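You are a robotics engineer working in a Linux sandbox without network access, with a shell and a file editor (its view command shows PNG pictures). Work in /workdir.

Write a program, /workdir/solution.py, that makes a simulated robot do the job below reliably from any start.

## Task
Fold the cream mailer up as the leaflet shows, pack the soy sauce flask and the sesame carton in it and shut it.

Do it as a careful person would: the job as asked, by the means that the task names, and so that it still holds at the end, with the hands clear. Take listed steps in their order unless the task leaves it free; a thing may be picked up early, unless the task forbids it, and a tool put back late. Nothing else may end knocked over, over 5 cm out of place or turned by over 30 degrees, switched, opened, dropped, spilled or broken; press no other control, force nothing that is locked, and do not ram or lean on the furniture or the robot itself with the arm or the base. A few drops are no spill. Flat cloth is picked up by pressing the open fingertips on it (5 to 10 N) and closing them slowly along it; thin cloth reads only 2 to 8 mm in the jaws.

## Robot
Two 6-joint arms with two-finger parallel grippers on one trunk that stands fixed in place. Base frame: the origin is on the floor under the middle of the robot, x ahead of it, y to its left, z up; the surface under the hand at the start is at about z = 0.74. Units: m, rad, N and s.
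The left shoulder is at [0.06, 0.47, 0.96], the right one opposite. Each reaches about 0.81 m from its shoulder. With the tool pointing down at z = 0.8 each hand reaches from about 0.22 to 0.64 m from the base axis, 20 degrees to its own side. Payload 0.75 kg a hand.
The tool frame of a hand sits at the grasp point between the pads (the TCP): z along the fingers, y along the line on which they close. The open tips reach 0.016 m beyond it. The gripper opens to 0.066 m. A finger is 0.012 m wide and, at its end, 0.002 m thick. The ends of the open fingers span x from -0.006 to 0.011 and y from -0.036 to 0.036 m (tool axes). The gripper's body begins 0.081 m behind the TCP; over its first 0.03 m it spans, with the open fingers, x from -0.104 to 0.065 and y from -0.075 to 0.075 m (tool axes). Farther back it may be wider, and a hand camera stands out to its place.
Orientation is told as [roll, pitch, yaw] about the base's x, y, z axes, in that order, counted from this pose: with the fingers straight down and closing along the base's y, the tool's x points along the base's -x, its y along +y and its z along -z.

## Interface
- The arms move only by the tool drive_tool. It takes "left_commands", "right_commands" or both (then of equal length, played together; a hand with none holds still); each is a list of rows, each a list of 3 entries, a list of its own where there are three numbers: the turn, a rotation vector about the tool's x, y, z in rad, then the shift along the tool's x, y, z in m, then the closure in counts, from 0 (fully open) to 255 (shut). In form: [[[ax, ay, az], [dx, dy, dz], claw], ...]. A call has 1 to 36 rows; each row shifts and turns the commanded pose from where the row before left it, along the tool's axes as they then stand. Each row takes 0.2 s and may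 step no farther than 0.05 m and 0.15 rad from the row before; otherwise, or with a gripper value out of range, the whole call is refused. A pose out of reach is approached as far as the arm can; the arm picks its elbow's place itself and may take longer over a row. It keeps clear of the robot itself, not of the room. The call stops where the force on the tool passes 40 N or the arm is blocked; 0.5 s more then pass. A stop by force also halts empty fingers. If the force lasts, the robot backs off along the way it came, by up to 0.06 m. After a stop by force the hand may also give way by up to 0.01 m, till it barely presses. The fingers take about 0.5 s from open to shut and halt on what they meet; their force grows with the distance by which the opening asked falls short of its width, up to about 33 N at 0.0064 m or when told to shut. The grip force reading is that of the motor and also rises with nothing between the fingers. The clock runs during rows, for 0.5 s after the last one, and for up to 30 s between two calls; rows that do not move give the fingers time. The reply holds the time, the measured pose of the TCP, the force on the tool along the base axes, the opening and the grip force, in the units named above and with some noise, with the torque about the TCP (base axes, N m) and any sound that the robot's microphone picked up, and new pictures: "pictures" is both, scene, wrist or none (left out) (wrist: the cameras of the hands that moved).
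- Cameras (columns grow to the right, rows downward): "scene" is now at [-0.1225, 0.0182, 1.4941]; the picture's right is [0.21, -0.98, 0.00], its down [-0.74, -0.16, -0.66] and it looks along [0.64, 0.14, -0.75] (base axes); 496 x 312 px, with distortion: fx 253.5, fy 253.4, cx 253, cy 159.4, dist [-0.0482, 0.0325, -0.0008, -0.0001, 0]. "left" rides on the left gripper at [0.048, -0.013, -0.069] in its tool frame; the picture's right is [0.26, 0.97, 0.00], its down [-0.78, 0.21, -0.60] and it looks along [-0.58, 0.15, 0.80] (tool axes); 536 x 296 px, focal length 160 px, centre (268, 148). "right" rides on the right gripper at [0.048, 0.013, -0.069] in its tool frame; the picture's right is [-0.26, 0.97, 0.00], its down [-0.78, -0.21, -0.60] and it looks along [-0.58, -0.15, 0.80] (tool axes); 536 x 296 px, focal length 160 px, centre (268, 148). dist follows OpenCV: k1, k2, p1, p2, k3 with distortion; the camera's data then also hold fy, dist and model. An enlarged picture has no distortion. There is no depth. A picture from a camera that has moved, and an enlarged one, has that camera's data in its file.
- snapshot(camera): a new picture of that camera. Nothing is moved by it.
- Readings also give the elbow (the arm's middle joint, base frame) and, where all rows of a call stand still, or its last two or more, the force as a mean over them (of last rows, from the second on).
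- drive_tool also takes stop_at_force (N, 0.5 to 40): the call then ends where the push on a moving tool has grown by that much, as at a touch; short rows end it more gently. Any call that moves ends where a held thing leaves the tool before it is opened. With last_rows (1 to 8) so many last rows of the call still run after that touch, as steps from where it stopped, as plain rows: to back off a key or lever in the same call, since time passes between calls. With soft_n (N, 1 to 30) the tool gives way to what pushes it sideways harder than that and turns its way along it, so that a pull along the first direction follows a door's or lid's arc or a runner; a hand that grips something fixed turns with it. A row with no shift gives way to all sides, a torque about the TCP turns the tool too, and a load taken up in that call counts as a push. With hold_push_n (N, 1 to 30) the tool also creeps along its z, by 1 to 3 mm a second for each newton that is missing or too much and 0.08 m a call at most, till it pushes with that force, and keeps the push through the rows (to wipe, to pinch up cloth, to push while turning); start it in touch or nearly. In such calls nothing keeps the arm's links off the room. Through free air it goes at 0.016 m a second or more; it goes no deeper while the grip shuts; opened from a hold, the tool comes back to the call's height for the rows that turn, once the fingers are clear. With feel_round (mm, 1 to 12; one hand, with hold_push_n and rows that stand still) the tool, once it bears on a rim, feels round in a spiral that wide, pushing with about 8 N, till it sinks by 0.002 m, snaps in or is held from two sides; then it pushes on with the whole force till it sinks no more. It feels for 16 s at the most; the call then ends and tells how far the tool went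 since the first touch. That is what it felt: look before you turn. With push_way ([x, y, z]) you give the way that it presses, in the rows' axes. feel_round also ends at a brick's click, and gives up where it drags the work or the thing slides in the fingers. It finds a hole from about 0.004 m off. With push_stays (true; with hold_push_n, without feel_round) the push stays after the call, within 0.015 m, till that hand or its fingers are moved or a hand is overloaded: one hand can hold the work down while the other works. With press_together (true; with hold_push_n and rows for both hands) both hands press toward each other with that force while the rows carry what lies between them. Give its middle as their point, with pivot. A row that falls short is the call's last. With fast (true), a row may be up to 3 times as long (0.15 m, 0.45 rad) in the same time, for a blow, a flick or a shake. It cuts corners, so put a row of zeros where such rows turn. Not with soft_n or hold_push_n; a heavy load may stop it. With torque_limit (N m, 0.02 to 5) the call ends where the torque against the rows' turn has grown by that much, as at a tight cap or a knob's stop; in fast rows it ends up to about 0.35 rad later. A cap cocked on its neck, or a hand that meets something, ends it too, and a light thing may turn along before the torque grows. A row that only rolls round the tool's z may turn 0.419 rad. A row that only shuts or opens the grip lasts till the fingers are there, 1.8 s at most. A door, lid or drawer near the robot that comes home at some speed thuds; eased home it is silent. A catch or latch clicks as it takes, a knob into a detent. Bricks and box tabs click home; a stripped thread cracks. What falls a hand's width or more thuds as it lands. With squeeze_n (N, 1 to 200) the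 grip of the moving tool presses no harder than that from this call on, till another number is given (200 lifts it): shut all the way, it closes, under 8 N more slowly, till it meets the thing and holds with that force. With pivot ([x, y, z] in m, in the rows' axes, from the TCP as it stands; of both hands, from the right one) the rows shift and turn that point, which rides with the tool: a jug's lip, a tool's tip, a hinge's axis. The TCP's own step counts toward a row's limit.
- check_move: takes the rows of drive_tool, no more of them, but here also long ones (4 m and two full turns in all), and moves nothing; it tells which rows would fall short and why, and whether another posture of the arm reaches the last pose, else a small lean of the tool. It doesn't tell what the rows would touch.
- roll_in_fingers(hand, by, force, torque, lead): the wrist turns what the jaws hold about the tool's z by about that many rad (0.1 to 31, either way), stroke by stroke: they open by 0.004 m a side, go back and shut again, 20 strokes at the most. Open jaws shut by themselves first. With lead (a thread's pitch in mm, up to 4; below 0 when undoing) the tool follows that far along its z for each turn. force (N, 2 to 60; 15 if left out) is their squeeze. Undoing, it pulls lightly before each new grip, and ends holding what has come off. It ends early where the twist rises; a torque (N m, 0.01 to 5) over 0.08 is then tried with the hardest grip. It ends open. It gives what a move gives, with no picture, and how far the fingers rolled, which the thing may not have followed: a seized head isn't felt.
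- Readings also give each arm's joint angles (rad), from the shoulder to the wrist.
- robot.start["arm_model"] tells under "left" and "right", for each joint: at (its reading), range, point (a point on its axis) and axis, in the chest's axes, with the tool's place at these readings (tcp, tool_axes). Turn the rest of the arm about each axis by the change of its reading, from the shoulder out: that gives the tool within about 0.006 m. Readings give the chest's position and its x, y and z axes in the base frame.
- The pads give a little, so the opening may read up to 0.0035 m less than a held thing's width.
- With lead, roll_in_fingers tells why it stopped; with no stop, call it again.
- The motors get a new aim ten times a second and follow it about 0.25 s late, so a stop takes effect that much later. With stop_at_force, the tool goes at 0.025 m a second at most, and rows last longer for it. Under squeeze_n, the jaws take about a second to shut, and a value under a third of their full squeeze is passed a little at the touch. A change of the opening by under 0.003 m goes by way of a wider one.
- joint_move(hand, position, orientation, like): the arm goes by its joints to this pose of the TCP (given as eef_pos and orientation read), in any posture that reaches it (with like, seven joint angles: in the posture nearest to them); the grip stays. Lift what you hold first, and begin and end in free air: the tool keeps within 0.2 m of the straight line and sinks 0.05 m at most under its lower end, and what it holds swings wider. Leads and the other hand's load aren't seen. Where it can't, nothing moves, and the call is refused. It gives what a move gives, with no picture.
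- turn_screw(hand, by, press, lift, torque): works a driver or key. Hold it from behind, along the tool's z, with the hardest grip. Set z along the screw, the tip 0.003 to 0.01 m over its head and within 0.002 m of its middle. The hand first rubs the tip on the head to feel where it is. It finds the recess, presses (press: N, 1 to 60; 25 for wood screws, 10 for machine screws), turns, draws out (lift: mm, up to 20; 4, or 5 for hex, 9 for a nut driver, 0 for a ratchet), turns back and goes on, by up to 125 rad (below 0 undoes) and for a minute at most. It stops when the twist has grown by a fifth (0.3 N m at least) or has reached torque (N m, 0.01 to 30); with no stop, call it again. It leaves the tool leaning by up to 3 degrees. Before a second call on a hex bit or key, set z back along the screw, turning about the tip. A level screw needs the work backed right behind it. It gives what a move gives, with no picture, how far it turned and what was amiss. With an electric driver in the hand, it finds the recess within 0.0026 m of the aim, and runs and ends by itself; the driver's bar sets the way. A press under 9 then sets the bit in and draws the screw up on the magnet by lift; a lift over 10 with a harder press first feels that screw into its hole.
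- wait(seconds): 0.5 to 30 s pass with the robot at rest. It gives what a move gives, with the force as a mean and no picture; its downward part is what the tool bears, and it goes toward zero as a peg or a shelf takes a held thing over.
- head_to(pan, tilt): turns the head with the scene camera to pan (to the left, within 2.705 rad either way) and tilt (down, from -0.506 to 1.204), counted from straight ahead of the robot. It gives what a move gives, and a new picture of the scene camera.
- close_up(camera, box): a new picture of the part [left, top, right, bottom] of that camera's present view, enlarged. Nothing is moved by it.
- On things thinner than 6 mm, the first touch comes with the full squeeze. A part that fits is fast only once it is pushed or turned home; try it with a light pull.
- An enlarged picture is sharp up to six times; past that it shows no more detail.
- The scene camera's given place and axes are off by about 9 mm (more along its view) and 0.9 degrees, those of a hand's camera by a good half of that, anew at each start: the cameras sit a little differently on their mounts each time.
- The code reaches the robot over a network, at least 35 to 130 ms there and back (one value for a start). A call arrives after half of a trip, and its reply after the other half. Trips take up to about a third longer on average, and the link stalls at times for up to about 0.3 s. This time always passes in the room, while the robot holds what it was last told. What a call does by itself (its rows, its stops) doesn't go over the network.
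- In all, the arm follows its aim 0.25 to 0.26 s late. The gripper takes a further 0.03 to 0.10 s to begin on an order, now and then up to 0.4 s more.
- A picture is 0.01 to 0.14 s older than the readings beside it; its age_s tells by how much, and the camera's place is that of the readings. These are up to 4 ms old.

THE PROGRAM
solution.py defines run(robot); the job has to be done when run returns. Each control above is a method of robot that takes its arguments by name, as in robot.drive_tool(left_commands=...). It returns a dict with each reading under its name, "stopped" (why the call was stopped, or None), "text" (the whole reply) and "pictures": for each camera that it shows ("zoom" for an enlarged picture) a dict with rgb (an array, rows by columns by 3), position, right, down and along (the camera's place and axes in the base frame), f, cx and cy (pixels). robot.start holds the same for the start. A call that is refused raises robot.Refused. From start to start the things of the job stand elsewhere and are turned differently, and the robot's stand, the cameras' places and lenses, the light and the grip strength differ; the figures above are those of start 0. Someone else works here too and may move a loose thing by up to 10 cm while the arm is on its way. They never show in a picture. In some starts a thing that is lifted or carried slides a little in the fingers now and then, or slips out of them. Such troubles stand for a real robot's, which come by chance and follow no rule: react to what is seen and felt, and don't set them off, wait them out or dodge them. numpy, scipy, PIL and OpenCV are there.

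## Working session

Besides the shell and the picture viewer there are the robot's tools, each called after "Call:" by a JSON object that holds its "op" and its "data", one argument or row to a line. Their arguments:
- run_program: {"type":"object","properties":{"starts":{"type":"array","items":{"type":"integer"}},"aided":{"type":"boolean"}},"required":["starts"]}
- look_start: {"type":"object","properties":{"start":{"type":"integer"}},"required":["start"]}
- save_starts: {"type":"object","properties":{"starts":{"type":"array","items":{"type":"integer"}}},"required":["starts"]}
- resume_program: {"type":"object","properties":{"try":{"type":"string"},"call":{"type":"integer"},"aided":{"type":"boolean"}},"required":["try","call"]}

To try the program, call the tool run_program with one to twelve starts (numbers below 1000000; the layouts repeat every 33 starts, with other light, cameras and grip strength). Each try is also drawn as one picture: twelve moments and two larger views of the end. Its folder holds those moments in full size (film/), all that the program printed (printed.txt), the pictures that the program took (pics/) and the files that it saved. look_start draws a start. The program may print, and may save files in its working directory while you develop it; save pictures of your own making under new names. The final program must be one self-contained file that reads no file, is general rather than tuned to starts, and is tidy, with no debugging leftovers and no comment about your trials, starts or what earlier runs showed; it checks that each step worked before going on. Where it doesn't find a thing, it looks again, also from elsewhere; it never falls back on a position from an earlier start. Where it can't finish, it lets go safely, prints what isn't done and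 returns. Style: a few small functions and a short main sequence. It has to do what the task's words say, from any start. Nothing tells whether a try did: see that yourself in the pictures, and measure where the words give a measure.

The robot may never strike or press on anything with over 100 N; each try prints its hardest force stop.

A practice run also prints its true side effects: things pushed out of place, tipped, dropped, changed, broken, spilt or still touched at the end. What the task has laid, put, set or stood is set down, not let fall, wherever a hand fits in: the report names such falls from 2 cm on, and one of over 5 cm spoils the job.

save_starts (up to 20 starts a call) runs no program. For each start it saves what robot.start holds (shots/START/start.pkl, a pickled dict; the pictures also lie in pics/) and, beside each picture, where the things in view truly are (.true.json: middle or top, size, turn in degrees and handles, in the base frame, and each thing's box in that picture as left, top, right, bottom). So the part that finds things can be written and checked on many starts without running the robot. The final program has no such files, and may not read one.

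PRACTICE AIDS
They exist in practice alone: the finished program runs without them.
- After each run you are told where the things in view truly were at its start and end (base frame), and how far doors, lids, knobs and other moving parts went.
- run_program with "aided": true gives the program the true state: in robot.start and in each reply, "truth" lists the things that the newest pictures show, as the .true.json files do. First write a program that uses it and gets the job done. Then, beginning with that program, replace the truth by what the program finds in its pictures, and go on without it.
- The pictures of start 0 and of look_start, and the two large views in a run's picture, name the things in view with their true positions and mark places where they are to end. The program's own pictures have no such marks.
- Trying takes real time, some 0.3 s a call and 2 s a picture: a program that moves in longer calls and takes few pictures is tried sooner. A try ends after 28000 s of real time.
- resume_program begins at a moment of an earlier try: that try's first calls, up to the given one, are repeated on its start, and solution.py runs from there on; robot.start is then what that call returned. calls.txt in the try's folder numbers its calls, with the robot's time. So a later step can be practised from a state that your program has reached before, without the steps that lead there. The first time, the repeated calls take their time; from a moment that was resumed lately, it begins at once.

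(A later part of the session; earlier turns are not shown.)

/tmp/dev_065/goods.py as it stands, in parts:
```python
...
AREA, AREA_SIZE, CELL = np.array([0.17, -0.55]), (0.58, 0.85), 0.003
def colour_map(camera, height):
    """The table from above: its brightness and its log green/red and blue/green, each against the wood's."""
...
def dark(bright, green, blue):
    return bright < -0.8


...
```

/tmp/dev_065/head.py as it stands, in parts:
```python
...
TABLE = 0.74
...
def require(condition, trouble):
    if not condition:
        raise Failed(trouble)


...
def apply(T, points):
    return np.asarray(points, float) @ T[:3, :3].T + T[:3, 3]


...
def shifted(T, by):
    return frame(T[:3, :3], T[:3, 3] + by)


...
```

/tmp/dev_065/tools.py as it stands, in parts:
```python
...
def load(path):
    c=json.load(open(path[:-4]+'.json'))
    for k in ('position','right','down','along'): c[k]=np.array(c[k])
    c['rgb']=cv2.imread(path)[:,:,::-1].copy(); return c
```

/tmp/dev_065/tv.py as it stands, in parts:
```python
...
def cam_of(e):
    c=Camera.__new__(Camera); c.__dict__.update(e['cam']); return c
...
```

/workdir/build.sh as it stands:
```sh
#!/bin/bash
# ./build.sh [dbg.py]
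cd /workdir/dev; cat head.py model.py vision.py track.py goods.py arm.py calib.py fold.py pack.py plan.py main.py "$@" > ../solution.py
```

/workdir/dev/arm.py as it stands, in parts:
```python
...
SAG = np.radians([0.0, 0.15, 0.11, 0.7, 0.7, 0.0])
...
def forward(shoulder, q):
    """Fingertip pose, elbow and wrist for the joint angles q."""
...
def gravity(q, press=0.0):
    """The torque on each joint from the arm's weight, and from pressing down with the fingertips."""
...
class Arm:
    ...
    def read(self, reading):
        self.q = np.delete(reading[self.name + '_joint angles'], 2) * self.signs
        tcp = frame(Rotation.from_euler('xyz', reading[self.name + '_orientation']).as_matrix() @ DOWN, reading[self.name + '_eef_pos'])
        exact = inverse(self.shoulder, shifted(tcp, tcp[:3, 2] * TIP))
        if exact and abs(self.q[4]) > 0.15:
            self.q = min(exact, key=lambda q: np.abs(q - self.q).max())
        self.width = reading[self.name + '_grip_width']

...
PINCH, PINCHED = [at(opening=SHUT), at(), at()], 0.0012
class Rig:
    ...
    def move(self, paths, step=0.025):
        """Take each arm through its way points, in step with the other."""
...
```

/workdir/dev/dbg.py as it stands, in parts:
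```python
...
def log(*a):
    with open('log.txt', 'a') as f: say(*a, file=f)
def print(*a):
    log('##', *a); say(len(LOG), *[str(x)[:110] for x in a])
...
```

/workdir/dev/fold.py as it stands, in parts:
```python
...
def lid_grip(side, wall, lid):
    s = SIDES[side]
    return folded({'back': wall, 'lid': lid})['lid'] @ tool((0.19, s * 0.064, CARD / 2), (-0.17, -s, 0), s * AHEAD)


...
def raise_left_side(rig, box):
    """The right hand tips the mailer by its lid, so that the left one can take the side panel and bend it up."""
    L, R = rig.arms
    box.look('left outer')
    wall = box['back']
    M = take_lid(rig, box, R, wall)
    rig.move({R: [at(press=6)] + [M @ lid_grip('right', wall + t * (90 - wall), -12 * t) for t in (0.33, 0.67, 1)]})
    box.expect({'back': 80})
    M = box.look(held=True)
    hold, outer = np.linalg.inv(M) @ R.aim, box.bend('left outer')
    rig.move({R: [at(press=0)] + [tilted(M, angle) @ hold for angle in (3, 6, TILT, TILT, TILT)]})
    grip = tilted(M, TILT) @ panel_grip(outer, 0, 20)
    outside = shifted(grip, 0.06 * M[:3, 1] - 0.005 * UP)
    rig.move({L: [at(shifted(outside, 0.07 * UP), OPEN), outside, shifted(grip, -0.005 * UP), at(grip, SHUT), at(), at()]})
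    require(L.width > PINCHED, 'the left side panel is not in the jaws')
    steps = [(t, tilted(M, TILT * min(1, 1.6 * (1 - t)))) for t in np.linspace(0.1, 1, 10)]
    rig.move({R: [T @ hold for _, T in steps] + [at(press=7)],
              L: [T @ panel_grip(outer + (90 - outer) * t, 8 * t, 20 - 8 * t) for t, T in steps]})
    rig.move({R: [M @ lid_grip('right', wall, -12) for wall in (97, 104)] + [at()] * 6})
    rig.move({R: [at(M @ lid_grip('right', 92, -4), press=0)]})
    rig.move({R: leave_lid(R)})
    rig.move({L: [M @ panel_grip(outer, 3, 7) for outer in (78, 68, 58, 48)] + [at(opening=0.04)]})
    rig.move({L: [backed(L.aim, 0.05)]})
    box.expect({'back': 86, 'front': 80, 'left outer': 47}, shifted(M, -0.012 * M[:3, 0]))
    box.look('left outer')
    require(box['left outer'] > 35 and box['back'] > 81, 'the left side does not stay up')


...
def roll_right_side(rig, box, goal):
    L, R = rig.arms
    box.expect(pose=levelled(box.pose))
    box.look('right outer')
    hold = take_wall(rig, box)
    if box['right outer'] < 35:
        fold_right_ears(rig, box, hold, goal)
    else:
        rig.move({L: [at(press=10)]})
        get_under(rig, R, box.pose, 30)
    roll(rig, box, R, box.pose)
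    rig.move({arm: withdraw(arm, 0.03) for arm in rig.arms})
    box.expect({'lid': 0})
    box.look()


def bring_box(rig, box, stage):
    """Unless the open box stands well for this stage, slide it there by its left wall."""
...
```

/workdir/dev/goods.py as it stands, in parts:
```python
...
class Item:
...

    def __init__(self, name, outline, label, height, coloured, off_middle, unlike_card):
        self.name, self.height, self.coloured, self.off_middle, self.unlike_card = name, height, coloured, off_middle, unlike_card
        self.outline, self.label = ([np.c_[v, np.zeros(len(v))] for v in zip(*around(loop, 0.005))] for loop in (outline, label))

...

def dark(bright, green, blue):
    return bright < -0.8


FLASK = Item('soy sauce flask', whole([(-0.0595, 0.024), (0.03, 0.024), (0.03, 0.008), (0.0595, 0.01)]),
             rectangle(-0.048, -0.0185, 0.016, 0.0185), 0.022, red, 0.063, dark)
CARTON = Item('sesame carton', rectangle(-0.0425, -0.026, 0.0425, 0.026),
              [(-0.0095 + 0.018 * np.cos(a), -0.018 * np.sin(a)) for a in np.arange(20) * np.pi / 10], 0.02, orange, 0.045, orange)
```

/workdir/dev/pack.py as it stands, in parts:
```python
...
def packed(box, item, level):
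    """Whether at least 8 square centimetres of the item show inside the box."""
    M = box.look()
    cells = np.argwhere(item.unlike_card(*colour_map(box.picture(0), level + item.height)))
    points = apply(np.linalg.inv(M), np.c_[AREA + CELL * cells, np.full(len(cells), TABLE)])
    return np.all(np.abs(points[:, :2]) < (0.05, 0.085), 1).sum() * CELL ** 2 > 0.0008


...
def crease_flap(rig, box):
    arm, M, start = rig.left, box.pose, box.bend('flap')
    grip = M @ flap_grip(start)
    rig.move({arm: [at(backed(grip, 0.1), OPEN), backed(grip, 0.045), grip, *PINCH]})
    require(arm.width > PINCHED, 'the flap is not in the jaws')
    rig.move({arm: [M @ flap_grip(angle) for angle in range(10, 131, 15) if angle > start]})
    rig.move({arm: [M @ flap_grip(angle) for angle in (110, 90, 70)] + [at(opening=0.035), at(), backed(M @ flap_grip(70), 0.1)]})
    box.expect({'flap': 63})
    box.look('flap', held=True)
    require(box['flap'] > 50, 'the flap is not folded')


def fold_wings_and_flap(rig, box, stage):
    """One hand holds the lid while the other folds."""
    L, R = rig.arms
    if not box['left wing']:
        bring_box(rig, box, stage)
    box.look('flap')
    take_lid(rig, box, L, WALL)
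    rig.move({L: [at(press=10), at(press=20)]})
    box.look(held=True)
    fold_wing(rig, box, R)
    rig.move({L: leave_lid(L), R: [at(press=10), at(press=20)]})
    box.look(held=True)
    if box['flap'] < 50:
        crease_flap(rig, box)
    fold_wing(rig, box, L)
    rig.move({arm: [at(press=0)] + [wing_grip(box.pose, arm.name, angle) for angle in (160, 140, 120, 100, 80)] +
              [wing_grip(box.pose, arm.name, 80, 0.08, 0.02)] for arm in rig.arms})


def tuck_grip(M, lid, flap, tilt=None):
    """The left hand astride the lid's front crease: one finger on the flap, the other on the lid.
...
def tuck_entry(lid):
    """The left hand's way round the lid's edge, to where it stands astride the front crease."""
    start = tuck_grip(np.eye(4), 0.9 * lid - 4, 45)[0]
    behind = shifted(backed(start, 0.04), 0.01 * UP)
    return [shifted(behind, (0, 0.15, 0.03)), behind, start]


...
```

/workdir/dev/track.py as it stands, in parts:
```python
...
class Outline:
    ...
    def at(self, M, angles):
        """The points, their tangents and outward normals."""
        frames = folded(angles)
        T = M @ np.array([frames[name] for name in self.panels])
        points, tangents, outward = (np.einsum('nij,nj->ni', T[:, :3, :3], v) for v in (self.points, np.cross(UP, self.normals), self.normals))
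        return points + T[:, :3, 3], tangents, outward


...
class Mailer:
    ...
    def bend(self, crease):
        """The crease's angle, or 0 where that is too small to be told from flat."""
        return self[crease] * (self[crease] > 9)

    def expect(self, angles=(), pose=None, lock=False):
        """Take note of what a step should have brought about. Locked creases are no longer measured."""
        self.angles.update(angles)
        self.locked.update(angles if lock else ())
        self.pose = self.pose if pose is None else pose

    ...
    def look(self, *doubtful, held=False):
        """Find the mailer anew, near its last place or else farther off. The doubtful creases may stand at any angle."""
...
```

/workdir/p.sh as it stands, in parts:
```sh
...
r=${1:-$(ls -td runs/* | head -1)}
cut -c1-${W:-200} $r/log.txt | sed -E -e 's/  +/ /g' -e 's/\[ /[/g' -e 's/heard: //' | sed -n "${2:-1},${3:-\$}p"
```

```bash
cd /workdir; cat > /tmp/ang.py <<'E'
import sys,pickle,numpy as np
def pn(n): return n[13:].replace('wall top','top').replace(' wall','').replace('lid wing','wing').replace('tuck flap','flap')
run=sys.argv[1]; a,b=map(int,sys.argv[2:4]); names=sys.argv[4].split(',')
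LOG=pickle.load(open(run+'/log.pkl','rb'))
for i,e in list(enumerate(LOG))[a:b]:
    now={pn(t['name']):t['now'] for t in e['truth'] or [] if 'now' in t}
    print(i,e['label'][:22].ljust(22),' '.join('%s=%s'%(''.join(w[0] for w in n.split()),'%.1f'%now[n] if n in now else '-') for n in names), '|', ' '.join('%s?%.0f'%(n[0],e['angles'].get(n,0)) for n in names[:2]))
E
N="front,back,left outer,left top,left inner,left front ear,left back ear"; python3 /tmp/ang.py runs/067_start204 16 56 "$N"; echo; python3 /tmp/ang.py runs/067_start42 16 36 "$N"; echo;  python3 /tmp/ang.py runs/067_start51 16 31 "$N"
```

```text
16 LOOK fold_left_ears:10 f=- b=- lo=0.2 lt=0.8 li=0.8 lfe=92.0 lbe=89.8 | f?72 b?72
17 LOOK raise_left_side:1 f=72.4 b=71.3 lo=0.2 lt=0.8 li=0.8 lfe=92.0 lbe=89.8 | f?72 b?72
18 LOOK take_lid:1067     f=72.4 b=- lo=0.2 lt=0.8 li=0.8 lfe=92.0 lbe=89.8 | f?72 b?72
19 LOOK raise_left_side:1 f=- b=78.7 lo=0.2 lt=0.8 li=0.8 lfe=92.0 lbe=89.8 | f?72 b?79
20 LOOK raise_left_side:1 f=- b=- lo=45.2 lt=1.0 li=1.0 lfe=91.9 lbe=89.7 | f?75 b?81
21 LOOK roll_left_side:11 f=- b=- lo=45.2 lt=1.0 li=1.0 lfe=91.9 lbe=89.7 | f?75 b?81
22 LOOK hold_panel:1008   f=- b=- lo=45.2 lt=1.0 li=1.0 lfe=91.9 lbe=89.7 | f?75 b?81
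23 LOOK hold_panel:1010   f=- b=- lo=44.4 lt=1.0 li=1.0 lfe=91.9 lbe=89.7 | f?76 b?81
24 LOOK nudge_front:1126  f=87.6 b=- lo=44.4 lt=1.0 li=1.0 lfe=91.9 lbe=- | f?87 b?81
25 roll:1163              f=87.5 b=- lo=88.2 lt=78.5 li=62.7 lfe=92.0 lbe=89.2 | f?87 b?81
26 roll:1165              f=87.4 b=- lo=89.7 lt=69.4 li=107.2 lfe=89.5 lbe=89.5 | f?87 b?81
27 roll:1168              f=86.8 b=- lo=89.9 lt=69.4 li=109.4 lfe=89.6 lbe=89.5 | f?87 b?81
28 roll:1170              f=86.8 b=- lo=90.0 lt=69.3 li=110.7 lfe=89.6 lbe=89.6 | f?87 b?81
29 roll:1171              f=86.0 b=83.5 lo=89.8 lt=73.5 li=106.7 lfe=89.5 lbe=89.5 | f?87 b?81
30 roll:1172              f=85.5 b=83.5 lo=89.9 lt=72.9 li=107.2 lfe=89.5 lbe=89.5 | f?87 b?81
31 roll:1176              f=85.5 b=- lo=89.8 lt=72.3 li=106.8 lfe=89.5 lbe=89.5 | f?87 b?81
32 roll:1168              f=85.4 b=- lo=89.9 lt=72.6 li=107.5 lfe=89.6 lbe=89.6 | f?87 b?81
33 roll:1171              f=85.3 b=83.4 lo=89.7 lt=77.3 li=103.0 lfe=89.5 lbe=89.5 | f?87 b?81
34 roll:1172              f=85.3 b=83.4 lo=89.8 lt=75.5 li=104.5 lfe=89.5 lbe=89.5 | f?87 b?81
35 roll:1176              f=85.3 b=- lo=89.7 lt=74.8 li=104.4 lfe=89.5 lbe=89.5 | f?87 b?81
36 roll:1168              f=85.3 b=- lo=89.8 lt=74.9 li=105.3 lfe=89.5 lbe=89.5 | f?87 b?81
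37 roll:1171              f=85.2 b=83.4 lo=89.8 lt=75.8 li=104.4 lfe=89.5 lbe=89.5 | f?87 b?81
38 roll:1172              f=85.0 b=83.4 lo=89.8 lt=74.2 li=105.3 lfe=89.5 lbe=89.5 | f?87 b?81
39 roll:1176              f=84.9 b=- lo=89.8 lt=73.3 li=105.8 lfe=89.5 lbe=89.5 | f?87 b?81
40 roll:1168              f=84.9 b=- lo=90.0 lt=73.2 li=106.9 lfe=89.6 lbe=89.6 | f?87 b?81
41 roll:1171              f=84.8 b=83.5 lo=89.7 lt=78.7 li=101.6 lfe=89.5 lbe=89.5 | f?87 b?81
42 roll:1172              f=83.6 b=83.5 lo=89.7 lt=77.3 li=102.9 lfe=89.5 lbe=89.5 | f?87 b?81
43 roll:1176              f=83.5 b=- lo=89.7 lt=75.8 li=103.4 lfe=89.5 lbe=89.5 | f?87 b?81
44 roll:1168              f=83.5 b=- lo=89.8 lt=74.7 li=105.5 lfe=89.5 lbe=89.5 | f?87 b?81
45 roll:1171              f=83.5 b=83.4 lo=89.8 lt=75.3 li=104.9 lfe=89.5 lbe=89.5 | f?87 b?81
46 roll:1172              f=83.2 b=83.4 lo=89.8 lt=73.8 li=105.8 lfe=89.5 lbe=89.5 | f?87 b?81
47 roll:1176              f=83.1 b=- lo=89.8 lt=73.2 li=105.9 lfe=89.5 lbe=89.5 | f?87 b?81
48 roll:1168              f=83.1 b=- lo=90.0 lt=73.3 li=106.9 lfe=89.6 lbe=89.6 | f?87 b?81
49 FAILED roll:1171       f=83.2 b=83.4 lo=90.0 lt=74.4 li=105.8 lfe=89.6 lbe=89.6 | f?87 b?81
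50 before let_go          f=83.2 b=83.4 lo=90.0 lt=74.4 li=105.8 lfe=89.6 lbe=89.6 | f?87 b?81
51 LOOK roll_left_side:11 f=83.2 b=83.3 lo=89.7 lt=73.6 li=105.5 lfe=89.5 lbe=89.5 | f?83 b?84
52 LOOK hold_panel:1008   f=83.2 b=83.3 lo=- lt=73.6 li=- lfe=- lbe=- | f?83 b?84
53 LOOK hold_panel:1010   f=83.2 b=83.3 lo=- lt=- li=105.5 lfe=- lbe=- | f?83 b?84
54 LOOK nudge_front:1126  f=91.1 b=- lo=89.8 lt=73.5 li=105.6 lfe=89.6 lbe=- | f?91 b?84
55 roll:1163              f=88.1 b=- lo=89.8 lt=72.4 li=106.7 lfe=89.6 lbe=89.5 | f?91 b?84

16 LOOK hold_panel:1008   f=- b=- lo=0.4 lt=1.1 li=1.1 lfe=3.5 lbe=3.3 | f?87 b?80
17 LOOK hold_panel:1010   f=- b=- lo=0.3 lt=1.1 li=1.1 lfe=3.5 lbe=3.3 | f?87 b?80
18 LOOK fold_left_ears:10 f=- b=- lo=0.2 lt=1.1 li=1.1 lfe=3.5 lbe=90.2 | f?87 b?69
19 LOOK fold_left_ears:10 f=- b=- lo=0.1 lt=1.0 li=1.1 lfe=93.4 lbe=90.1 | f?73 b?69
20 LOOK raise_left_side:1 f=73.7 b=68.8 lo=0.1 lt=1.0 li=1.1 lfe=93.4 lbe=90.1 | f?74 b?69
21 LOOK take_lid:1067     f=73.7 b=- lo=0.1 lt=1.0 li=1.1 lfe=93.4 lbe=90.1 | f?74 b?69
22 LOOK raise_left_side:1 f=- b=79.4 lo=0.1 lt=1.0 li=1.1 lfe=93.4 lbe=90.1 | f?74 b?79
23 LOOK raise_left_side:1 f=- b=- lo=41.6 lt=7.3 li=0.8 lfe=93.2 lbe=90.0 | f?73 b?84
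24 LOOK roll_left_side:11 f=- b=- lo=41.6 lt=7.3 li=0.8 lfe=93.2 lbe=90.0 | f?73 b?84
25 LOOK hold_panel:1008   f=- b=- lo=41.6 lt=7.3 li=0.8 lfe=93.2 lbe=90.0 | f?73 b?84
26 LOOK hold_panel:1010   f=- b=- lo=41.2 lt=7.3 li=0.8 lfe=93.2 lbe=90.0 | f?73 b?84
27 LOOK nudge_front:1126  f=87.8 b=- lo=41.2 lt=7.3 li=0.8 lfe=93.2 lbe=90.0 | f?88 b?84
28 roll:1163              f=87.8 b=- lo=89.9 lt=87.6 li=46.7 lfe=93.4 lbe=89.6 | f?88 b?84
29 roll:1165              f=87.7 b=- lo=89.8 lt=69.5 li=108.2 lfe=89.5 lbe=89.5 | f?88 b?84
30 roll:1168              f=87.7 b=- lo=89.8 lt=69.4 li=108.7 lfe=89.6 lbe=89.6 | f?88 b?84
31 roll:1171              f=85.6 b=86.1 lo=89.7 lt=79.6 li=100.7 lfe=89.5 lbe=89.5 | f?88 b?84
32 roll:1172              f=85.6 b=86.1 lo=89.7 lt=79.8 li=100.5 lfe=89.5 lbe=89.5 | f?88 b?84
33 roll:1176              f=85.6 b=- lo=89.6 lt=79.0 li=100.2 lfe=89.5 lbe=89.5 | f?88 b?84
34 roll:1168              f=85.6 b=- lo=89.7 lt=79.3 li=100.9 lfe=89.5 lbe=89.5 | f?88 b?84
35 roll:1171              f=85.6 b=86.1 lo=89.6 lt=82.8 li=97.5 lfe=89.5 lbe=89.5 | f?88 b?84

16 draw_blank:969         f=86.8 b=77.2 lo=-0.0 lt=-0.1 li=0.1 lfe=3.4 lbe=3.4 | f?87 b?80
17 draw_blank:970         f=86.8 b=77.2 lo=0.0 lt=-0.1 li=0.1 lfe=3.4 lbe=3.4 | f?87 b?80
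18 LOOK draw_blank:972    f=86.8 b=77.2 lo=0.0 lt=-0.1 li=0.1 lfe=3.4 lbe=3.4 | f?86 b?77
19 LOOK hold_panel:1008   f=- b=- lo=0.0 lt=-0.1 li=0.1 lfe=3.4 lbe=3.4 | f?86 b?77
20 LOOK hold_panel:1010   f=- b=- lo=0.0 lt=-0.1 li=0.1 lfe=3.4 lbe=3.4 | f?86 b?77
21 LOOK fold_left_ears:10 f=- b=- lo=0.0 lt=-0.1 li=0.1 lfe=3.4 lbe=88.1 | f?86 b?75
22 LOOK fold_left_ears:10 f=- b=- lo=0.0 lt=-0.1 li=0.1 lfe=90.6 lbe=88.1 | f?73 b?75
23 LOOK raise_left_side:1 f=72.5 b=74.3 lo=0.0 lt=-0.1 li=0.1 lfe=90.6 lbe=88.1 | f?73 b?75
24 LOOK take_lid:1067     f=72.5 b=- lo=0.0 lt=-0.1 li=0.1 lfe=90.6 lbe=88.1 | f?73 b?75
25 LOOK raise_left_side:1 f=- b=76.0 lo=0.0 lt=-0.1 li=0.1 lfe=90.6 lbe=88.1 | f?73 b?77
26 LOOK raise_left_side:1 f=- b=- lo=46.8 lt=0.9 li=1.0 lfe=90.5 lbe=88.0 | f?74 b?84
27 LOOK roll_left_side:11 f=- b=- lo=46.8 lt=0.9 li=1.0 lfe=90.5 lbe=88.0 | f?75 b?84
28 LOOK hold_panel:1008   f=- b=- lo=46.8 lt=0.9 li=1.0 lfe=90.5 lbe=88.0 | f?75 b?84
29 LOOK hold_panel:1010   f=- b=- lo=46.0 lt=0.9 li=1.0 lfe=90.5 lbe=88.0 | f?74 b?84
30 LOOK nudge_front:1126  f=87.4 b=- lo=45.9 lt=0.9 li=1.0 lfe=90.4 lbe=- | f?87 b?84
```

```bash
cd /workdir; cat dev/tv.py | head -30; cat > /tmp/back.py <<'E'
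import sys,pickle,glob,re,numpy as np
def pn(n): return n[13:].replace('wall top','top').replace(' wall','').replace('lid wing','wing').replace('tuck flap','flap')
for run in sorted(glob.glob('runs/06[2-9]*')+glob.glob('runs/07*')):
    try: LOG=pickle.load(open(run+'/log.pkl','rb'))
    except Exception: continue
    ii=[i for i,e in enumerate(LOG) if 'raise_left_side' in e['label']]
    if not ii: continue
    i=ii[-1]; e=LOG[i]; tb=None
    for f in LOG[i:i+14]:
        for t in f['truth'] or []:
            if pn(t['name'])=='back' and tb is None: tb=t['now']
    d=np.linalg.inv(LOG[ii[-2]]['M'])@e['M']
    print(run[5:].ljust(14),'before %.0f held %.0f after %.1f true %s'%(LOG[ii[0]]['angles']['back'],LOG[ii[-2]]['angles']['back'],e['angles']['back'],tb),'shift',(1000*d[:2,3]).round(),'%.1f'%np.degrees(np.arctan2(d[1,0],d[0,0])),'at',e['M'][:2,3].round(3),'%.0f'%np.degrees(np.arctan2(e['M'][1,0],e['M'][0,0])), 'Rw %.1f'%(1000*LOG[ii[-2]]['hands'][1][1]))
E
python3 /tmp/back.py; diff /tmp/dev_065/fold.py dev/fold.py | head -120
```

```text
import pickle,os,sys,glob,time
for f in 'head model vision arm calib track'.split(): exec(open('/workdir/dev/'+f+'.py').read())
np.set_printoptions(precision=1,suppress=True,linewidth=200)
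PIV = {'cream mailer': (0, 0), 'cream mailer front wall': (-0.059, 0), 'cream mailer back wall': (0.059, 0), 'cream mailer left outer wall': (0, 0.0982), 'cream mailer right outer wall': (0, -0.0982)}
def true_pose(truth):
    th = {t['name']: t for t in truth}
    a = np.array([PIV[n] for n in PIV if n in th]); b = np.array([th[n].get('pivot', th[n]['centre'])[:2] for n in PIV if n in th])
    a0, b0 = a - a.mean(0), b - b.mean(0)
    h = np.arctan2((a0[:, 0] * b0[:, 1] - a0[:, 1] * b0[:, 0]).sum(), (a0 * b0).sum())
    if len(a) < 3: h = np.radians(th['cream mailer']['yaw'] + 90)
    return planar(*(b.mean(0) - rz(h)[:2, :2] @ a.mean(0)), h)
def panel_name(n):
    return n[13:].replace('wall top', 'top').replace(' wall', '').replace('lid wing', 'wing').replace('tuck flap', 'flap')
def cam_of(e):
    c=Camera.__new__(Camera); c.__dict__.update(e['cam']); return c
def true_angles(e): return {panel_name(t['name']):t['now'] for t in e['truth'] if 'now' in t}
def picture(cam,M,ang,label='',k=2):
    img=cv2.resize(cam.rgb[...,::-1],None,fx=k,fy=k,interpolation=cv2.INTER_CUBIC); o=Outline(cam,M,ang); m=o.at(M,ang)
    px,n=edge_normals(cam,cam.pose,*m); f,_,ok=find_edges(cam,cam.pose,*m,2)
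    for p,q,g in zip(px,f,ok):
        c=(0,200,0) if g and np.linalg.norm(p-q)<0.8 else (0,0,255) if g else (255,0,0)
        cv2.circle(img,tuple(np.int32(16*((p+.5)*k-.5))),24,c,-1,cv2.LINE_AA,4)
    cv2.putText(img,label,(3,14),0,0.5,(0,255,255),1); return img
def sheet(ims,cols=3,out='/tmp/a.png'):
    ims=list(ims)+[ims[0]*0]*(-len(ims)%cols)
    cv2.imwrite(out,np.vstack([np.hstack(ims[i:i+cols]) for i in range(0,len(ims),cols)]))
def states(L):
    "yield (entry, nominal angles, loose, held)"
    a={}; n=0; prev=''
    for i,e in enumerate(L):
062_start0     before 72 held 78 after 86.1 true 86.1 shift [-7. -1.] -0.6 at [0.389 0.182] -10 Rw 1.9
062_start15    before 72 held 78 after 86.1 true 85.4 shift [-17.   0.] -0.9 at [0.391 0.184] -14 Rw 1.6
062_start18    before 74 held 79 after 86.1 true 85.8 shift [-13.  -2.] -0.6 at [0.385 0.267] -18 Rw 1.9
062_start46    before 73 held 78 after 85.8 true 85.8 shift [-18.   2.] -0.9 at [0.383 0.183] -9 Rw 1.7
062_start9     before 73 held 79 after 86.6 true 86.0 shift [-12.   3.] -1.0 at [0.421 0.137] -11 Rw 2.0
063_start102   before 72 held 79 after 85.5 true 85.6 shift [-11.  -7.] -0.7 at [0.382 0.167] -11 Rw 1.8
063_start137   before 72 held 78 after 86.9 true 86.3 shift [-11.  -4.] -0.1 at [0.357 0.203] -14 Rw 1.8
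063_start170   before 74 held 78 after 86.9 true 86.4 shift [-9. -1.] -0.8 at [0.363 0.209] -14 Rw 2.0
063_start238   before 75 held 80 after 86.1 true 86.1 shift [-14.   0.] -1.9 at [0.343 0.133] -8 Rw 1.6
063_start272   before 72 held 78 after 86.0 true 86.1 shift [-17.  -4.] -0.6 at [0.381 0.175] -10 Rw 1.9
063_start34    before 72 held 78 after 85.3 true 84.7 shift [-16.  -2.] -1.3 at [0.388 0.179] -12 Rw 2.0
063_start68    before 73 held 79 after 86.1 true 85.9 shift [-13.  -1.] -1.0 at [0.386 0.179] -9 Rw 2.0
065_start1000  before 71 held 78 after 86.5 true None shift [-12.  -4.] -0.9 at [0.392 0.179] -12 Rw 1.7
065_start1001  before 73 held 79 after 84.6 true None shift [-18.  -1.] -1.4 at [0.387 0.162] -13 Rw 2.0
065_start1002  before 74 held 78 after 84.8 true None shift [-19.  -2.] -0.9 at [0.373 0.176] -12 Rw 2.0
065_start1004  before 73 held 79 after 86.4 true None shift [-15.  -2.] -0.8 at [0.38  0.175] -11 Rw 1.8
065_start1006  before 73 held 79 after 86.5 true None shift [-11.  -4.] -0.1 at [0.405 0.155] -12 Rw 1.6
065_start1007  before 75 held 79 after 86.6 true None shift [-13.  -1.] -0.4 at [0.379 0.175] -10 Rw 1.6
065_start1009  before 72 held 78 after 85.5 true None shift [-18.  -6.] -1.4 at [0.38  0.177] -12 Rw 2.1
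065_start1027  before 72 held 79 after 86.1 true None shift [-16.  -2.] -1.1 at [0.382 0.177] -10 Rw 2.1
066_start204   before 74 held 79 after 83.3 true 85.2 shift [-16.  -5.] -0.7 at [0.417 0.198] -14 Rw 2.1
066_start238   before 73 held 80 after 85.6 true 86.0 shift [-17.  -4.] -2.0 at [0.379 0.088] -8 Rw 1.8
066_start4     before 72 held 79 after 85.9 true 85.6 shift [-15.  -2.] -0.9 at [0.376 0.2  ] -4 Rw 1.7
067_start204   before 72 held 79 after 81.3 true 83.5 shift [-21.  -2.] -1.0 at [0.411 0.208] -11 Rw 1.8
067_start42    before 69 held 79 after 83.8 true 86.1 shift [-20. -15.] -1.3 at [0.395 0.142] -9 Rw 1.8
067_start51    before 75 held 77 after 84.5 true 85.9 shift [-17.  -3.] -0.2 at [0.364 0.265] -18 Rw 1.9
067_start7     before 73 held 79 after 86.7 true 86.1 shift [-15.  -5.] -0.9 at [0.382 0.175] -13 Rw 1.8
3a4,13
> def hover(rig, box, arm, place, opening):
>     """Bring the hand to this place by the mailer, and follow the mailer if it was moved meanwhile. Returns the mailer's pose."""
>     for _ in range(3):
>         M = box.pose
>         rig.move({arm: [at(M @ place, opening)]})
>         if gap(M, box.look())[0] < 0.005:
>             break
>     return box.pose
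> 
> 
14,17c24,26
<     rig.move({arm: [at(shifted(box.pose @ straddle(x, EAR_TIP + 0.003, OPEN, dip), 0.07 * UP), OPEN)]})
<     M = box.look()
<     start = M @ straddle(x, EAR_TIP + 0.003, OPEN, dip)
<     off = rig.touch(arm, start, [shifted(start, 0.07 * UP)])
---
>     start = straddle(x, EAR_TIP + 0.003, OPEN, dip)
>     M = hover(rig, box, arm, shifted(start, 0.07 * UP), OPEN)
>     off = rig.touch(arm, M @ start, [M @ shifted(start, 0.07 * UP)])
19c28
<     rig.move({arm: [at(press=10), at(press=17.5)]})
---
>     rig.move({arm: [at(press=10), at(press=18)]})
26c35
<     rig.move({arm: [at(loose, OPEN, 0), backed(loose, 0.02), shifted(M @ straddle(x, EAR_TIP + 0.02, OPEN, 18), 0.07 * UP)]})
---
>     rig.move({arm: [at(loose, press=0), at(opening=OPEN), backed(loose, 0.02), shifted(M @ straddle(x, EAR_TIP + 0.02, OPEN, 18), 0.07 * UP)]})
106,107c115
<     T = box.pose @ PANEL_HOLD
<     rig.touch(rig.right, T, [at(shifted(T, 0.1 * UP), OPEN)])
---
>     rig.touch(rig.right, hover(rig, box, rig.right, shifted(PANEL_HOLD, 0.1 * UP), OPEN) @ PANEL_HOLD)
163,165c171,175
< def take_lid(rig, arm, M, wall):
<     grip = M @ lid_grip(arm.name, wall, 0)
<     rig.move({arm: [at(shifted(backed(grip, 0.1), 0.03 * UP), OPEN), backed(grip, 0.09), grip, *PINCH]})
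---
> def take_lid(rig, box, arm, wall):
>     """Pinch the lid from the side, over its wing. Returns the mailer's pose."""
>     grip = lid_grip(arm.name, wall, 0)
>     M = hover(rig, box, arm, shifted(backed(grip, 0.11), 0.03 * UP), OPEN)
>     rig.move({arm: [M @ backed(grip, 0.09), M @ grip, *PINCH]})
166a177
>     return M
189,190c200,202
<     M, wall = box.look('left outer'), box['back']
<     take_lid(rig, R, M, wall)
---
>     box.look('left outer')
>     wall = box['back']
>     M = take_lid(rig, box, R, wall)
194c206
<     hold, outer = np.linalg.inv(M) @ R.aim, box['left outer'] * (box['left outer'] > 8)
---
>     hold, outer = np.linalg.inv(M) @ R.aim, box.bend('left outer')
290,291c302,304
<     grip = wall_grip(box.pose, 'left', 0.0125, 0.026)[0]
<     rig.move({arm: [at(backed(grip, 0.075), 0.034), grip, at(opening=0.0125), *PINCH]})
---
>     grip = wall_grip(np.eye(4), 'left', 0.0125, 0.026)[0]
>     M = hover(rig, box, arm, backed(grip, 0.075), 0.034)
>     rig.move({arm: [M @ grip, at(opening=0.0125), *PINCH]})
336c349
<     if stage.ease(box.look()) < 0.05:
---
>     if stage.ease(box.look()) < 0.07:
```

```bash
cd /workdir; cat > /tmp/push.py <<'E'
import sys,pickle,numpy as np
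for f in 'head model vision arm'.split(): exec(open('/workdir/dev/'+f+'.py').read())
np.set_printoptions(precision=1,suppress=True,linewidth=200)
for run in sys.argv[1:]:
    LOG=pickle.load(open(run+'/log.pkl','rb')); D=pickle.load(open(run+'/data.pkl','rb'))
    L=[l for l in open(run+'/log.txt') if 'raise_left_side' in l]
    t0,t1=[float(l.split()[3][:-1]) for l in L[-2:]]
    M=LOG[int(L[-2].split()[0])]['M']; inv=np.linalg.inv(M); print(run)
    for l,r in zip(D[::2],D[1::2]):
        if t0-1<=l[-1]<=t1+1:
            s='%.0f '%l[-1]
            for d,sh in ((l,(0.06,.47,.96)),(r,(0.06,-.47,.96))):
                c=inv@forward(np.array(sh),d[1]-d[6]+SAG*gravity(d[2],d[5]))[0]; m=inv@forward(np.array(sh),d[2])[0]
                s+='%s aim%s off%s F%s p%.0f   '%(d[0][0],(1000*c[:3,3]).round(),(1000*(m-c)[:3,3]).round(),(M[:3,:3].T@d[3]).round(),d[5])
            print(s.replace('.','').replace('  ',' ').replace('  ',' '))
E
python3 /tmp/push.py runs/067_start204 runs/062_start0 runs/067_start42
```

```text
runs/067_start204
229 l aim[-49 151 105] off[4 1 4] F[ 1 -0 -3] p0 r aim[ 48 -73 121] off[2 1 3] F[-2 -4 2] p0 
230 l aim[-49 151 105] off[4 1 4] F[ 2 -1 -3] p0 r aim[ 21 -74 127] off[13 0 3] F[7 8 5] p6 
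233 l aim[-49 151 105] off[4 1 5] F[ 1 1 -3] p0 r aim[ 19 -97 138] off[1 1 3] F[ 3 2 -0] p0 
237 l aim[-36 192 72] off[-1 -2 1] F[ 4 2 -5] p0 r aim[ 19 -97 138] off[1 1 3] F[-0 3 0] p0 
242 l aim[-52 57 107] off[3 2 3] F[-5 4 6] p0 r aim[ 21 -74 127] off[ 6 -1 1] F[-4 -9 8] p7 
244 l aim[-52 57 107] off[3 1 3] F[-4 3 6] p0 r aim[-10 -74 129] off[18 -1 5] F[4 1 8] p7 
245 l aim[-52 57 107] off[3 1 3] F[-3 3 6] p0 r aim[ 8 -74 130] off[2 1 4] F[ -5 -10 5] p0 
247 l aim[-52 57 107] off[3 1 3] F[-4 2 5] p0 r aim[ 9 -182 149] off[ 1 -1 1] F[ 5 6 -5] p0 
250 l aim[-37 156 92] off[ 1 -0 1] F[-5 -1 2] p0 r aim[ 9 -182 149] off[ 0 -2 1] F[ 5 6 -4] p0 
251 l aim[-49 180 135] off[2 1 2] F[ 0 -1 -4] p0 r aim[ 9 -182 149] off[ 0 -2 2] F[ 5 5 -6] p0 
runs/062_start0
261 l aim[-35 146 90] off[3 1 1] F[ 1 0 -3] p0 r aim[ 90 -77 134] off[12 0 2] F[5 6 6] p6 
265 l aim[-35 146 90] off[3 2 2] F[ 1 -0 -2] p0 r aim[ 90 -100 137] off[ 2 -1 7] F[2 2 5] p0 
268 l aim[-24 176 55] off[-4 -1 0] F[ 4 1 -1] p0 r aim[ 90 -100 137] off[ 2 -0 7] F[0 2 7] p0 
273 l aim[ -0 64 112] off[-0 0 -1] F[-5 3 1] p0 r aim[ 90 -77 134] off[ 7 -2 3] F[ 1 -1 0] p7 
275 l aim[ -0 64 112] off[ 1 -1 -1] F[-4 3 0] p0 r aim[ 57 -78 132] off[13 -3 6] F[ 5 6 -1] p7 
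276 l aim[ -0 64 112] off[ 1 -1 -1] F[-3 3 1] p0 r aim[ 75 -78 135] off[ 1 -2 3] F[-5 -6 3] p0 
279 l aim[ -0 64 112] off[ 1 -1 -1] F[-3 2 0] p0 r aim[ 76 -187 152] off[-1 -0 -2] F[ 4 5 -5] p0 
282 l aim[-17 150 78] off[-3 -1 -3] F[0 1 3] p0 r aim[ 76 -187 152] off[-1 -1 -2] F[ 3 4 -4] p0 
283 l aim[-28 178 119] off[ 0 -1 1] F[ 1 -2 -4] p0 r aim[ 76 -187 152] off[-1 -1 -1] F[ 3 4 -4] p0 
runs/067_start42
241 l aim[-21 167 108] off[ 2 -0 4] F[ 1 -0 -3] p0 r aim[ 89 -67 136] off[11 -2 1] F[8 7 4] p6 
244 l aim[-21 167 108] off[ 3 -0 4] F[ 1 -1 -3] p0 r aim[ 90 -92 146] off[-0 -1 -1] F[3 4 2] p0 
248 l aim[ -7 203 78] off[-2 -1 0] F[ 4 1 -0] p0 r aim[ 90 -92 146] off[ 1 -2 -2] F[2 3 2] p0 
253 l aim[-15 94 108] off[5 3 7] F[-5 4 8] p0 r aim[ 89 -67 136] off[ 7 -3 3] F[-4 -7 4] p7 
255 l aim[-15 94 108] off[5 3 7] F[-7 6 8] p0 r aim[ 57 -68 135] off[19 -5 3] F[6 2 2] p7 
256 l aim[-15 94 108] off[5 3 7] F[-6 5 8] p0 r aim[ 75 -68 137] off[ 5 -3 2] F[ -6 -11 5] p0 
258 l aim[-15 94 108] off[5 2 7] F[-4 4 9] p0 r aim[ 75 -177 156] off[-1 -1 -1] F[ 6 5 -5] p0 
261 l aim[-10 169 90] off[-2 -2 -1] F[ 0 -0 3] p0 r aim[ 75 -177 156] off[-2 -2 -1] F[ 5 5 -5] p0 
262 l aim[-23 195 131] off[-3 1 -1] F[ 2 0 -3] p0 r aim[ 75 -177 156] off[-2 -2 -1] F[ 5 4 -5] p0 
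```

```bash
cd /workdir; export OMP_NUM_THREADS=1; cat > /tmp/pk.py <<'E'
import sys,pickle,glob
exec(open('/workdir/dev/tv.py').read()); exec(open('/workdir/dev/goods.py').read())
def area(e,fn,h):
    cam=cam_of(e); cm=colour_map(cam,h)
    cells=np.argwhere(fn(*cm)); p=apply(np.linalg.inv(e['M']),np.c_[AREA+CELL*cells,np.full(len(cells),TABLE)])
    return np.all(np.abs(p[:,:2])<(0.05,0.085),1).sum()*CELL**2*1e4
for run in sorted(glob.glob('runs/06[2-9]*')+glob.glob('runs/07*')):
    try: LOG=pickle.load(open(run+'/log.pkl','rb'))
    except Exception: continue
    es=[e for e in LOG if 'packed' in e['label']]
    if es: print(run[5:].ljust(14),'dark',[round(area(e,dark,0.025)) for e in es],'dark.6',[round(area(e,lambda b,g,bl:b<-0.6,0.025)) for e in es],'red',[round(area(e,red,0.02),1) for e in es],'orange',[round(area(e,orange,0.045)) for e in es])
E
python3 /tmp/pk.py | sed 's/np.float64//g; s/[()]//g'
```

```text
062_start0     dark [0, 13, 13, 9] dark.6 [1, 23, 22, 14] red [0.0, 3.6, 3.4, 1.4] orange [0, 0, 0, 42]
062_start15    dark [1, 16, 15, 12] dark.6 [2, 26, 25, 17] red [0.0, 3.4, 3.6, 1.6] orange [0, 0, 0, 42]
062_start18    dark [0, 9, 9, 8] dark.6 [1, 19, 19, 12] red [0.0, 3.4, 3.4, 3.2] orange [0, 0, 0, 41]
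062_start46    dark [2, 16, 16, 9] dark.6 [3, 24, 24, 13] red [0.0, 3.3, 3.4, 2.2] orange [0, 0, 0, 42]
062_start9     dark [1, 14, 14, 11] dark.6 [2, 22, 22, 14] red [0.0, 3.4, 3.5, 2.1] orange [0, 0, 0, 40]
063_start102   dark [1, 9, 9, 9] dark.6 [2, 22, 22, 13] red [0.0, 3.7, 3.6, 3.2] orange [0, 0, 0, 43]
063_start137   dark [0, 15, 16, 9] dark.6 [1, 25, 25, 15] red [0.0, 3.6, 3.7, 3.3] orange [0, 0, 0, 43]
063_start170   dark [1, 18, 18, 11] dark.6 [2, 25, 25, 16] red [0.0, 3.5, 3.8, 2.9] orange [0, 0, 0, 42]
063_start238   dark [1, 14, 15, 11] dark.6 [1, 25, 25, 17] red [0.0, 3.8, 3.8, 3.2] orange [0, 0, 0, 43]
063_start272   dark [1, 19, 19, 11] dark.6 [3, 28, 28, 17] red [0.0, 3.4, 3.8, 3.0] orange [0, 0, 0, 43]
063_start34    dark [0, 12, 13, 10] dark.6 [1, 24, 25, 17] red [0.0, 3.6, 3.7, 3.2] orange [0, 0, 0, 25]
063_start68    dark [0, 15, 15, 9] dark.6 [2, 23, 23, 16] red [0.0, 3.6, 3.8, 3.2] orange [0, 0, 0, 42]
065_start1000  dark [1, 15, 14, 9] dark.6 [2, 21, 20, 12] red [0.0, 3.5, 3.5, 3.5] orange [0, 0, 0, 43]
065_start1001  dark [0, 15, 15, 9] dark.6 [1, 23, 23, 14] red [0.0, 3.3, 3.3, 2.2] orange [0, 0, 0, 42]
065_start1002  dark [0, 12, 13, 6] dark.6 [1, 21, 21, 11] red [0.0, 3.4, 3.7, 3.3] orange [0, 0, 0, 43]
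065_start1004  dark [0, 13, 13, 8] dark.6 [1, 23, 23, 14] red [0.0, 3.7, 3.6, 2.9] orange [0, 0, 0, 43]
065_start1006  dark [0, 15, 16, 10] dark.6 [1, 24, 25, 17] red [0.0, 3.8, 3.7, 3.1] orange [0, 0, 0, 42]
065_start1007  dark [1, 18, 17, 12] dark.6 [2, 28, 29, 19] red [0.0, 3.6, 3.7, 3.0] orange [0, 0, 0, 42]
065_start1009  dark [0, 15, 15, 10] dark.6 [1, 22, 22, 15] red [0.0, 3.6, 3.5, 2.6] orange [0, 0, 0, 42]
065_start1027  dark [1, 16, 15, 10] dark.6 [3, 27, 27, 16] red [0.0, 3.5, 3.4, 2.5] orange [0, 0, 0, 42]
066_start204   dark [2, 2, 26, 26, 27, 27, 16] dark.6 [3, 3, 30, 30, 32, 31, 19] red [0.0, 0.0, 3.6, 3.5, 3.4, 3.4, 3.2] orange [0, 0, 0, 0, 0, 0, 40]
066_start238   dark [1, 1, 12, 13, 22, 22, 9] dark.6 [2, 2, 24, 24, 29, 30, 15] red [0.0, 0.0, 3.6, 3.6, 3.3, 3.4, 2.5] orange [0, 0, 0, 0, 0, 0, 43]
066_start4     dark [1, 1, 18, 18, 20, 20, 9] dark.6 [2, 2, 25, 24, 27, 27, 15] red [0.0, 0.0, 3.4, 3.5, 3.4, 3.5, 2.2] orange [0, 0, 0, 0, 0, 0, 40]
067_start42    dark [2, 23, 25, 15] dark.6 [4, 28, 29, 19] red [0.0, 3.6, 3.5, 2.3] orange [0, 0, 0, 36]
067_start51    dark [1, 13, 13, 9] dark.6 [2, 23, 23, 12] red [0.0, 3.4, 3.4, 3.3] orange [0, 0, 0, 40]
067_start7     dark [0, 7, 19, 19, 8] dark.6 [1, 21, 27, 27, 14] red [0.0, 3.4, 3.4, 3.5, 3.0] orange [0, 0, 0, 0, 43]
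```

```bash
cd /workdir; python3 - <<'E'
import re
def sub(f,a,b,n=1):
    s=open('dev/'+f).read(); assert s.count(a)==n,(f,a,s.count(a)); open('dev/'+f,'w').write(s.replace(a,b))
sub('goods.py',"off_middle, unlike_card):\n        self.name, self.height, self.coloured, self.off_middle, self.unlike_card = name, height, coloured, off_middle, unlike_card",
 "patch, off_middle):\n        self.name, self.height = name, height\n        self.coloured, self.patch, self.off_middle = coloured, patch, off_middle       # the patch's colour test, its area and how far out it lies")
sub('goods.py',"def dark(bright, green, blue):\n    return bright < -0.8\n\n\n","")
sub('goods.py',"0.022, red, 0.063, dark)","0.022, red, 0.00035, 0.063)")
sub('goods.py',"0.02, orange, 0.045, orange)","0.02, orange, 0.0042, 0.045)")
sub('pack.py','"""Whether at least 8 square centimetres of the item show inside the box."""','"""Whether the item\'s coloured patch shows inside the box."""')
sub('pack.py',"item.unlike_card(","item.coloured(")
sub('pack.py',"CELL ** 2 > 0.0008","CELL ** 2 > 0.3 * item.patch")
sub('pack.py',"""    if not box['left wing']:
        bring_box(rig, box, stage)
    box.look('flap')
""","""    box.look()
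    if box['flap'] < 50:
        bring_box(rig, box, stage)
""")
sub('pack.py',"""if angle > start]})
""","""if angle > start]})
    require(arm.width > PINCHED, 'the flap slipped')
""")
sub('pack.py',"tuck_grip(np.eye(4), 0.9 * lid - 4, 45)","tuck_grip(np.eye(4), max(lid - 9, -4), 45)")
sub('track.py',"(self[crease] > 9)","(self[crease] > 15)")
sub('fold.py',"""    rig.move({R: [M @ lid_grip('right', wall, -12) for wall in (97, 104)] + [at()] * 6})
    rig.move({R: [at(M @ lid_grip('right', 92, -4), press=0)]})
""","""    slid = shifted(M, -0.014 * M[:3, 0])
    rig.move({R: [slid @ lid_grip('right', wall, -12) for wall in (97, 104)] + [at()] * 6})
    rig.move({R: [at(slid @ lid_grip('right', 86, 0), press=0)]})
""")
sub('fold.py',"'left outer': 47}, shifted(M, -0.012 * M[:3, 0]))","'left outer': 47}, slid)")
sub('fold.py',"box['back'] > 81, 'the left side does not stay up')","box['back'] > 82.5, 'the left side does not stay up')")
sub('fold.py',"""    box.expect({'lid': 0})
    box.look()
""","""    box.expect({'back': 86.5}, lock=True)
    box.expect({'lid': 0})
    box.look()
""")
E
cat dev/e3.py
```

```text
def once(key):
    if key in G: return False
    G[key] = 1; log('@@ inject', key); return True
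def mode(): return G.setdefault('mode', int(abs(G['rig'].robot.start['left_eef_pos'][0]) * 1e4) % 3)
def away(T, d=0.07):
    a = np.random.default_rng(int(G['t'] * 10)).uniform(0, 6.28)
    return shifted(T, d * np.array([np.cos(a), np.sin(a), 0])) @ frame(rz(0.2))
@wrap(Item, 'find')
def _(old, self, rig):
    T = old(self, rig)
    return away(T, 0.05) if self is CARTON and once('moved carton') else T
_put = put
def put(rig, box, item, level):
    if once('drop ' + item.name):
        arm = rig.right
        rig.move({arm: [between(arm.aim, way_in(box.pose, level)[0], 0.3 * (1 + mode()))]})
        rig.move({arm: [at(opening=OPEN), at(), at(opening=SHUT), at()]})
    _put(rig, box, item, level)
_take_lid = take_lid
def take_lid(rig, arm, M, wall):
    _take_lid(rig, arm, away(M) if once('lid ' + arm.name) else M, wall)
_take_wall = take_wall
def take_wall(rig, box):
    if once('wall'): box.pose = away(box.pose)
    return _take_wall(rig, box)
_hold_panel = hold_panel
def hold_panel(rig, box):
    if once('hold'): box.pose = away(box.pose)
    return _hold_panel(rig, box)
```

```bash
cd /workdir; export OMP_NUM_THREADS=1; ./build.sh; timeout 500 python3 dev/dry.py 7 9 2>&1 | tail -5; ./build.sh dbg.py
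```

```text
== 7  430,180,-14 e0.32 c126  390,180,-13 e0.21 c121  355,115,13 e0.19 c114  316,224,-8 e0.17 c10  grip tilt 0 e0.87  grip tilt 0 e0.84 least [(np.float64(0.13), 'put'), (np.float64(0.17), 'take_ear'), (np.float64(0.18), 'roll')]  time 430
== 9  477,182,-13 e0.20 c14  415,174,-13 e0.16 c11  407,69,12 e0.18 c8  457,304,30 e0.15 c9  grip tilt 11 e0.36  grip tilt 0 e0.56 least [(np.float64(0.15), 'fold_ear'), (np.float64(0.15), 'raise_ear'), (np.float64(0.16), 'put')]  time 426
```

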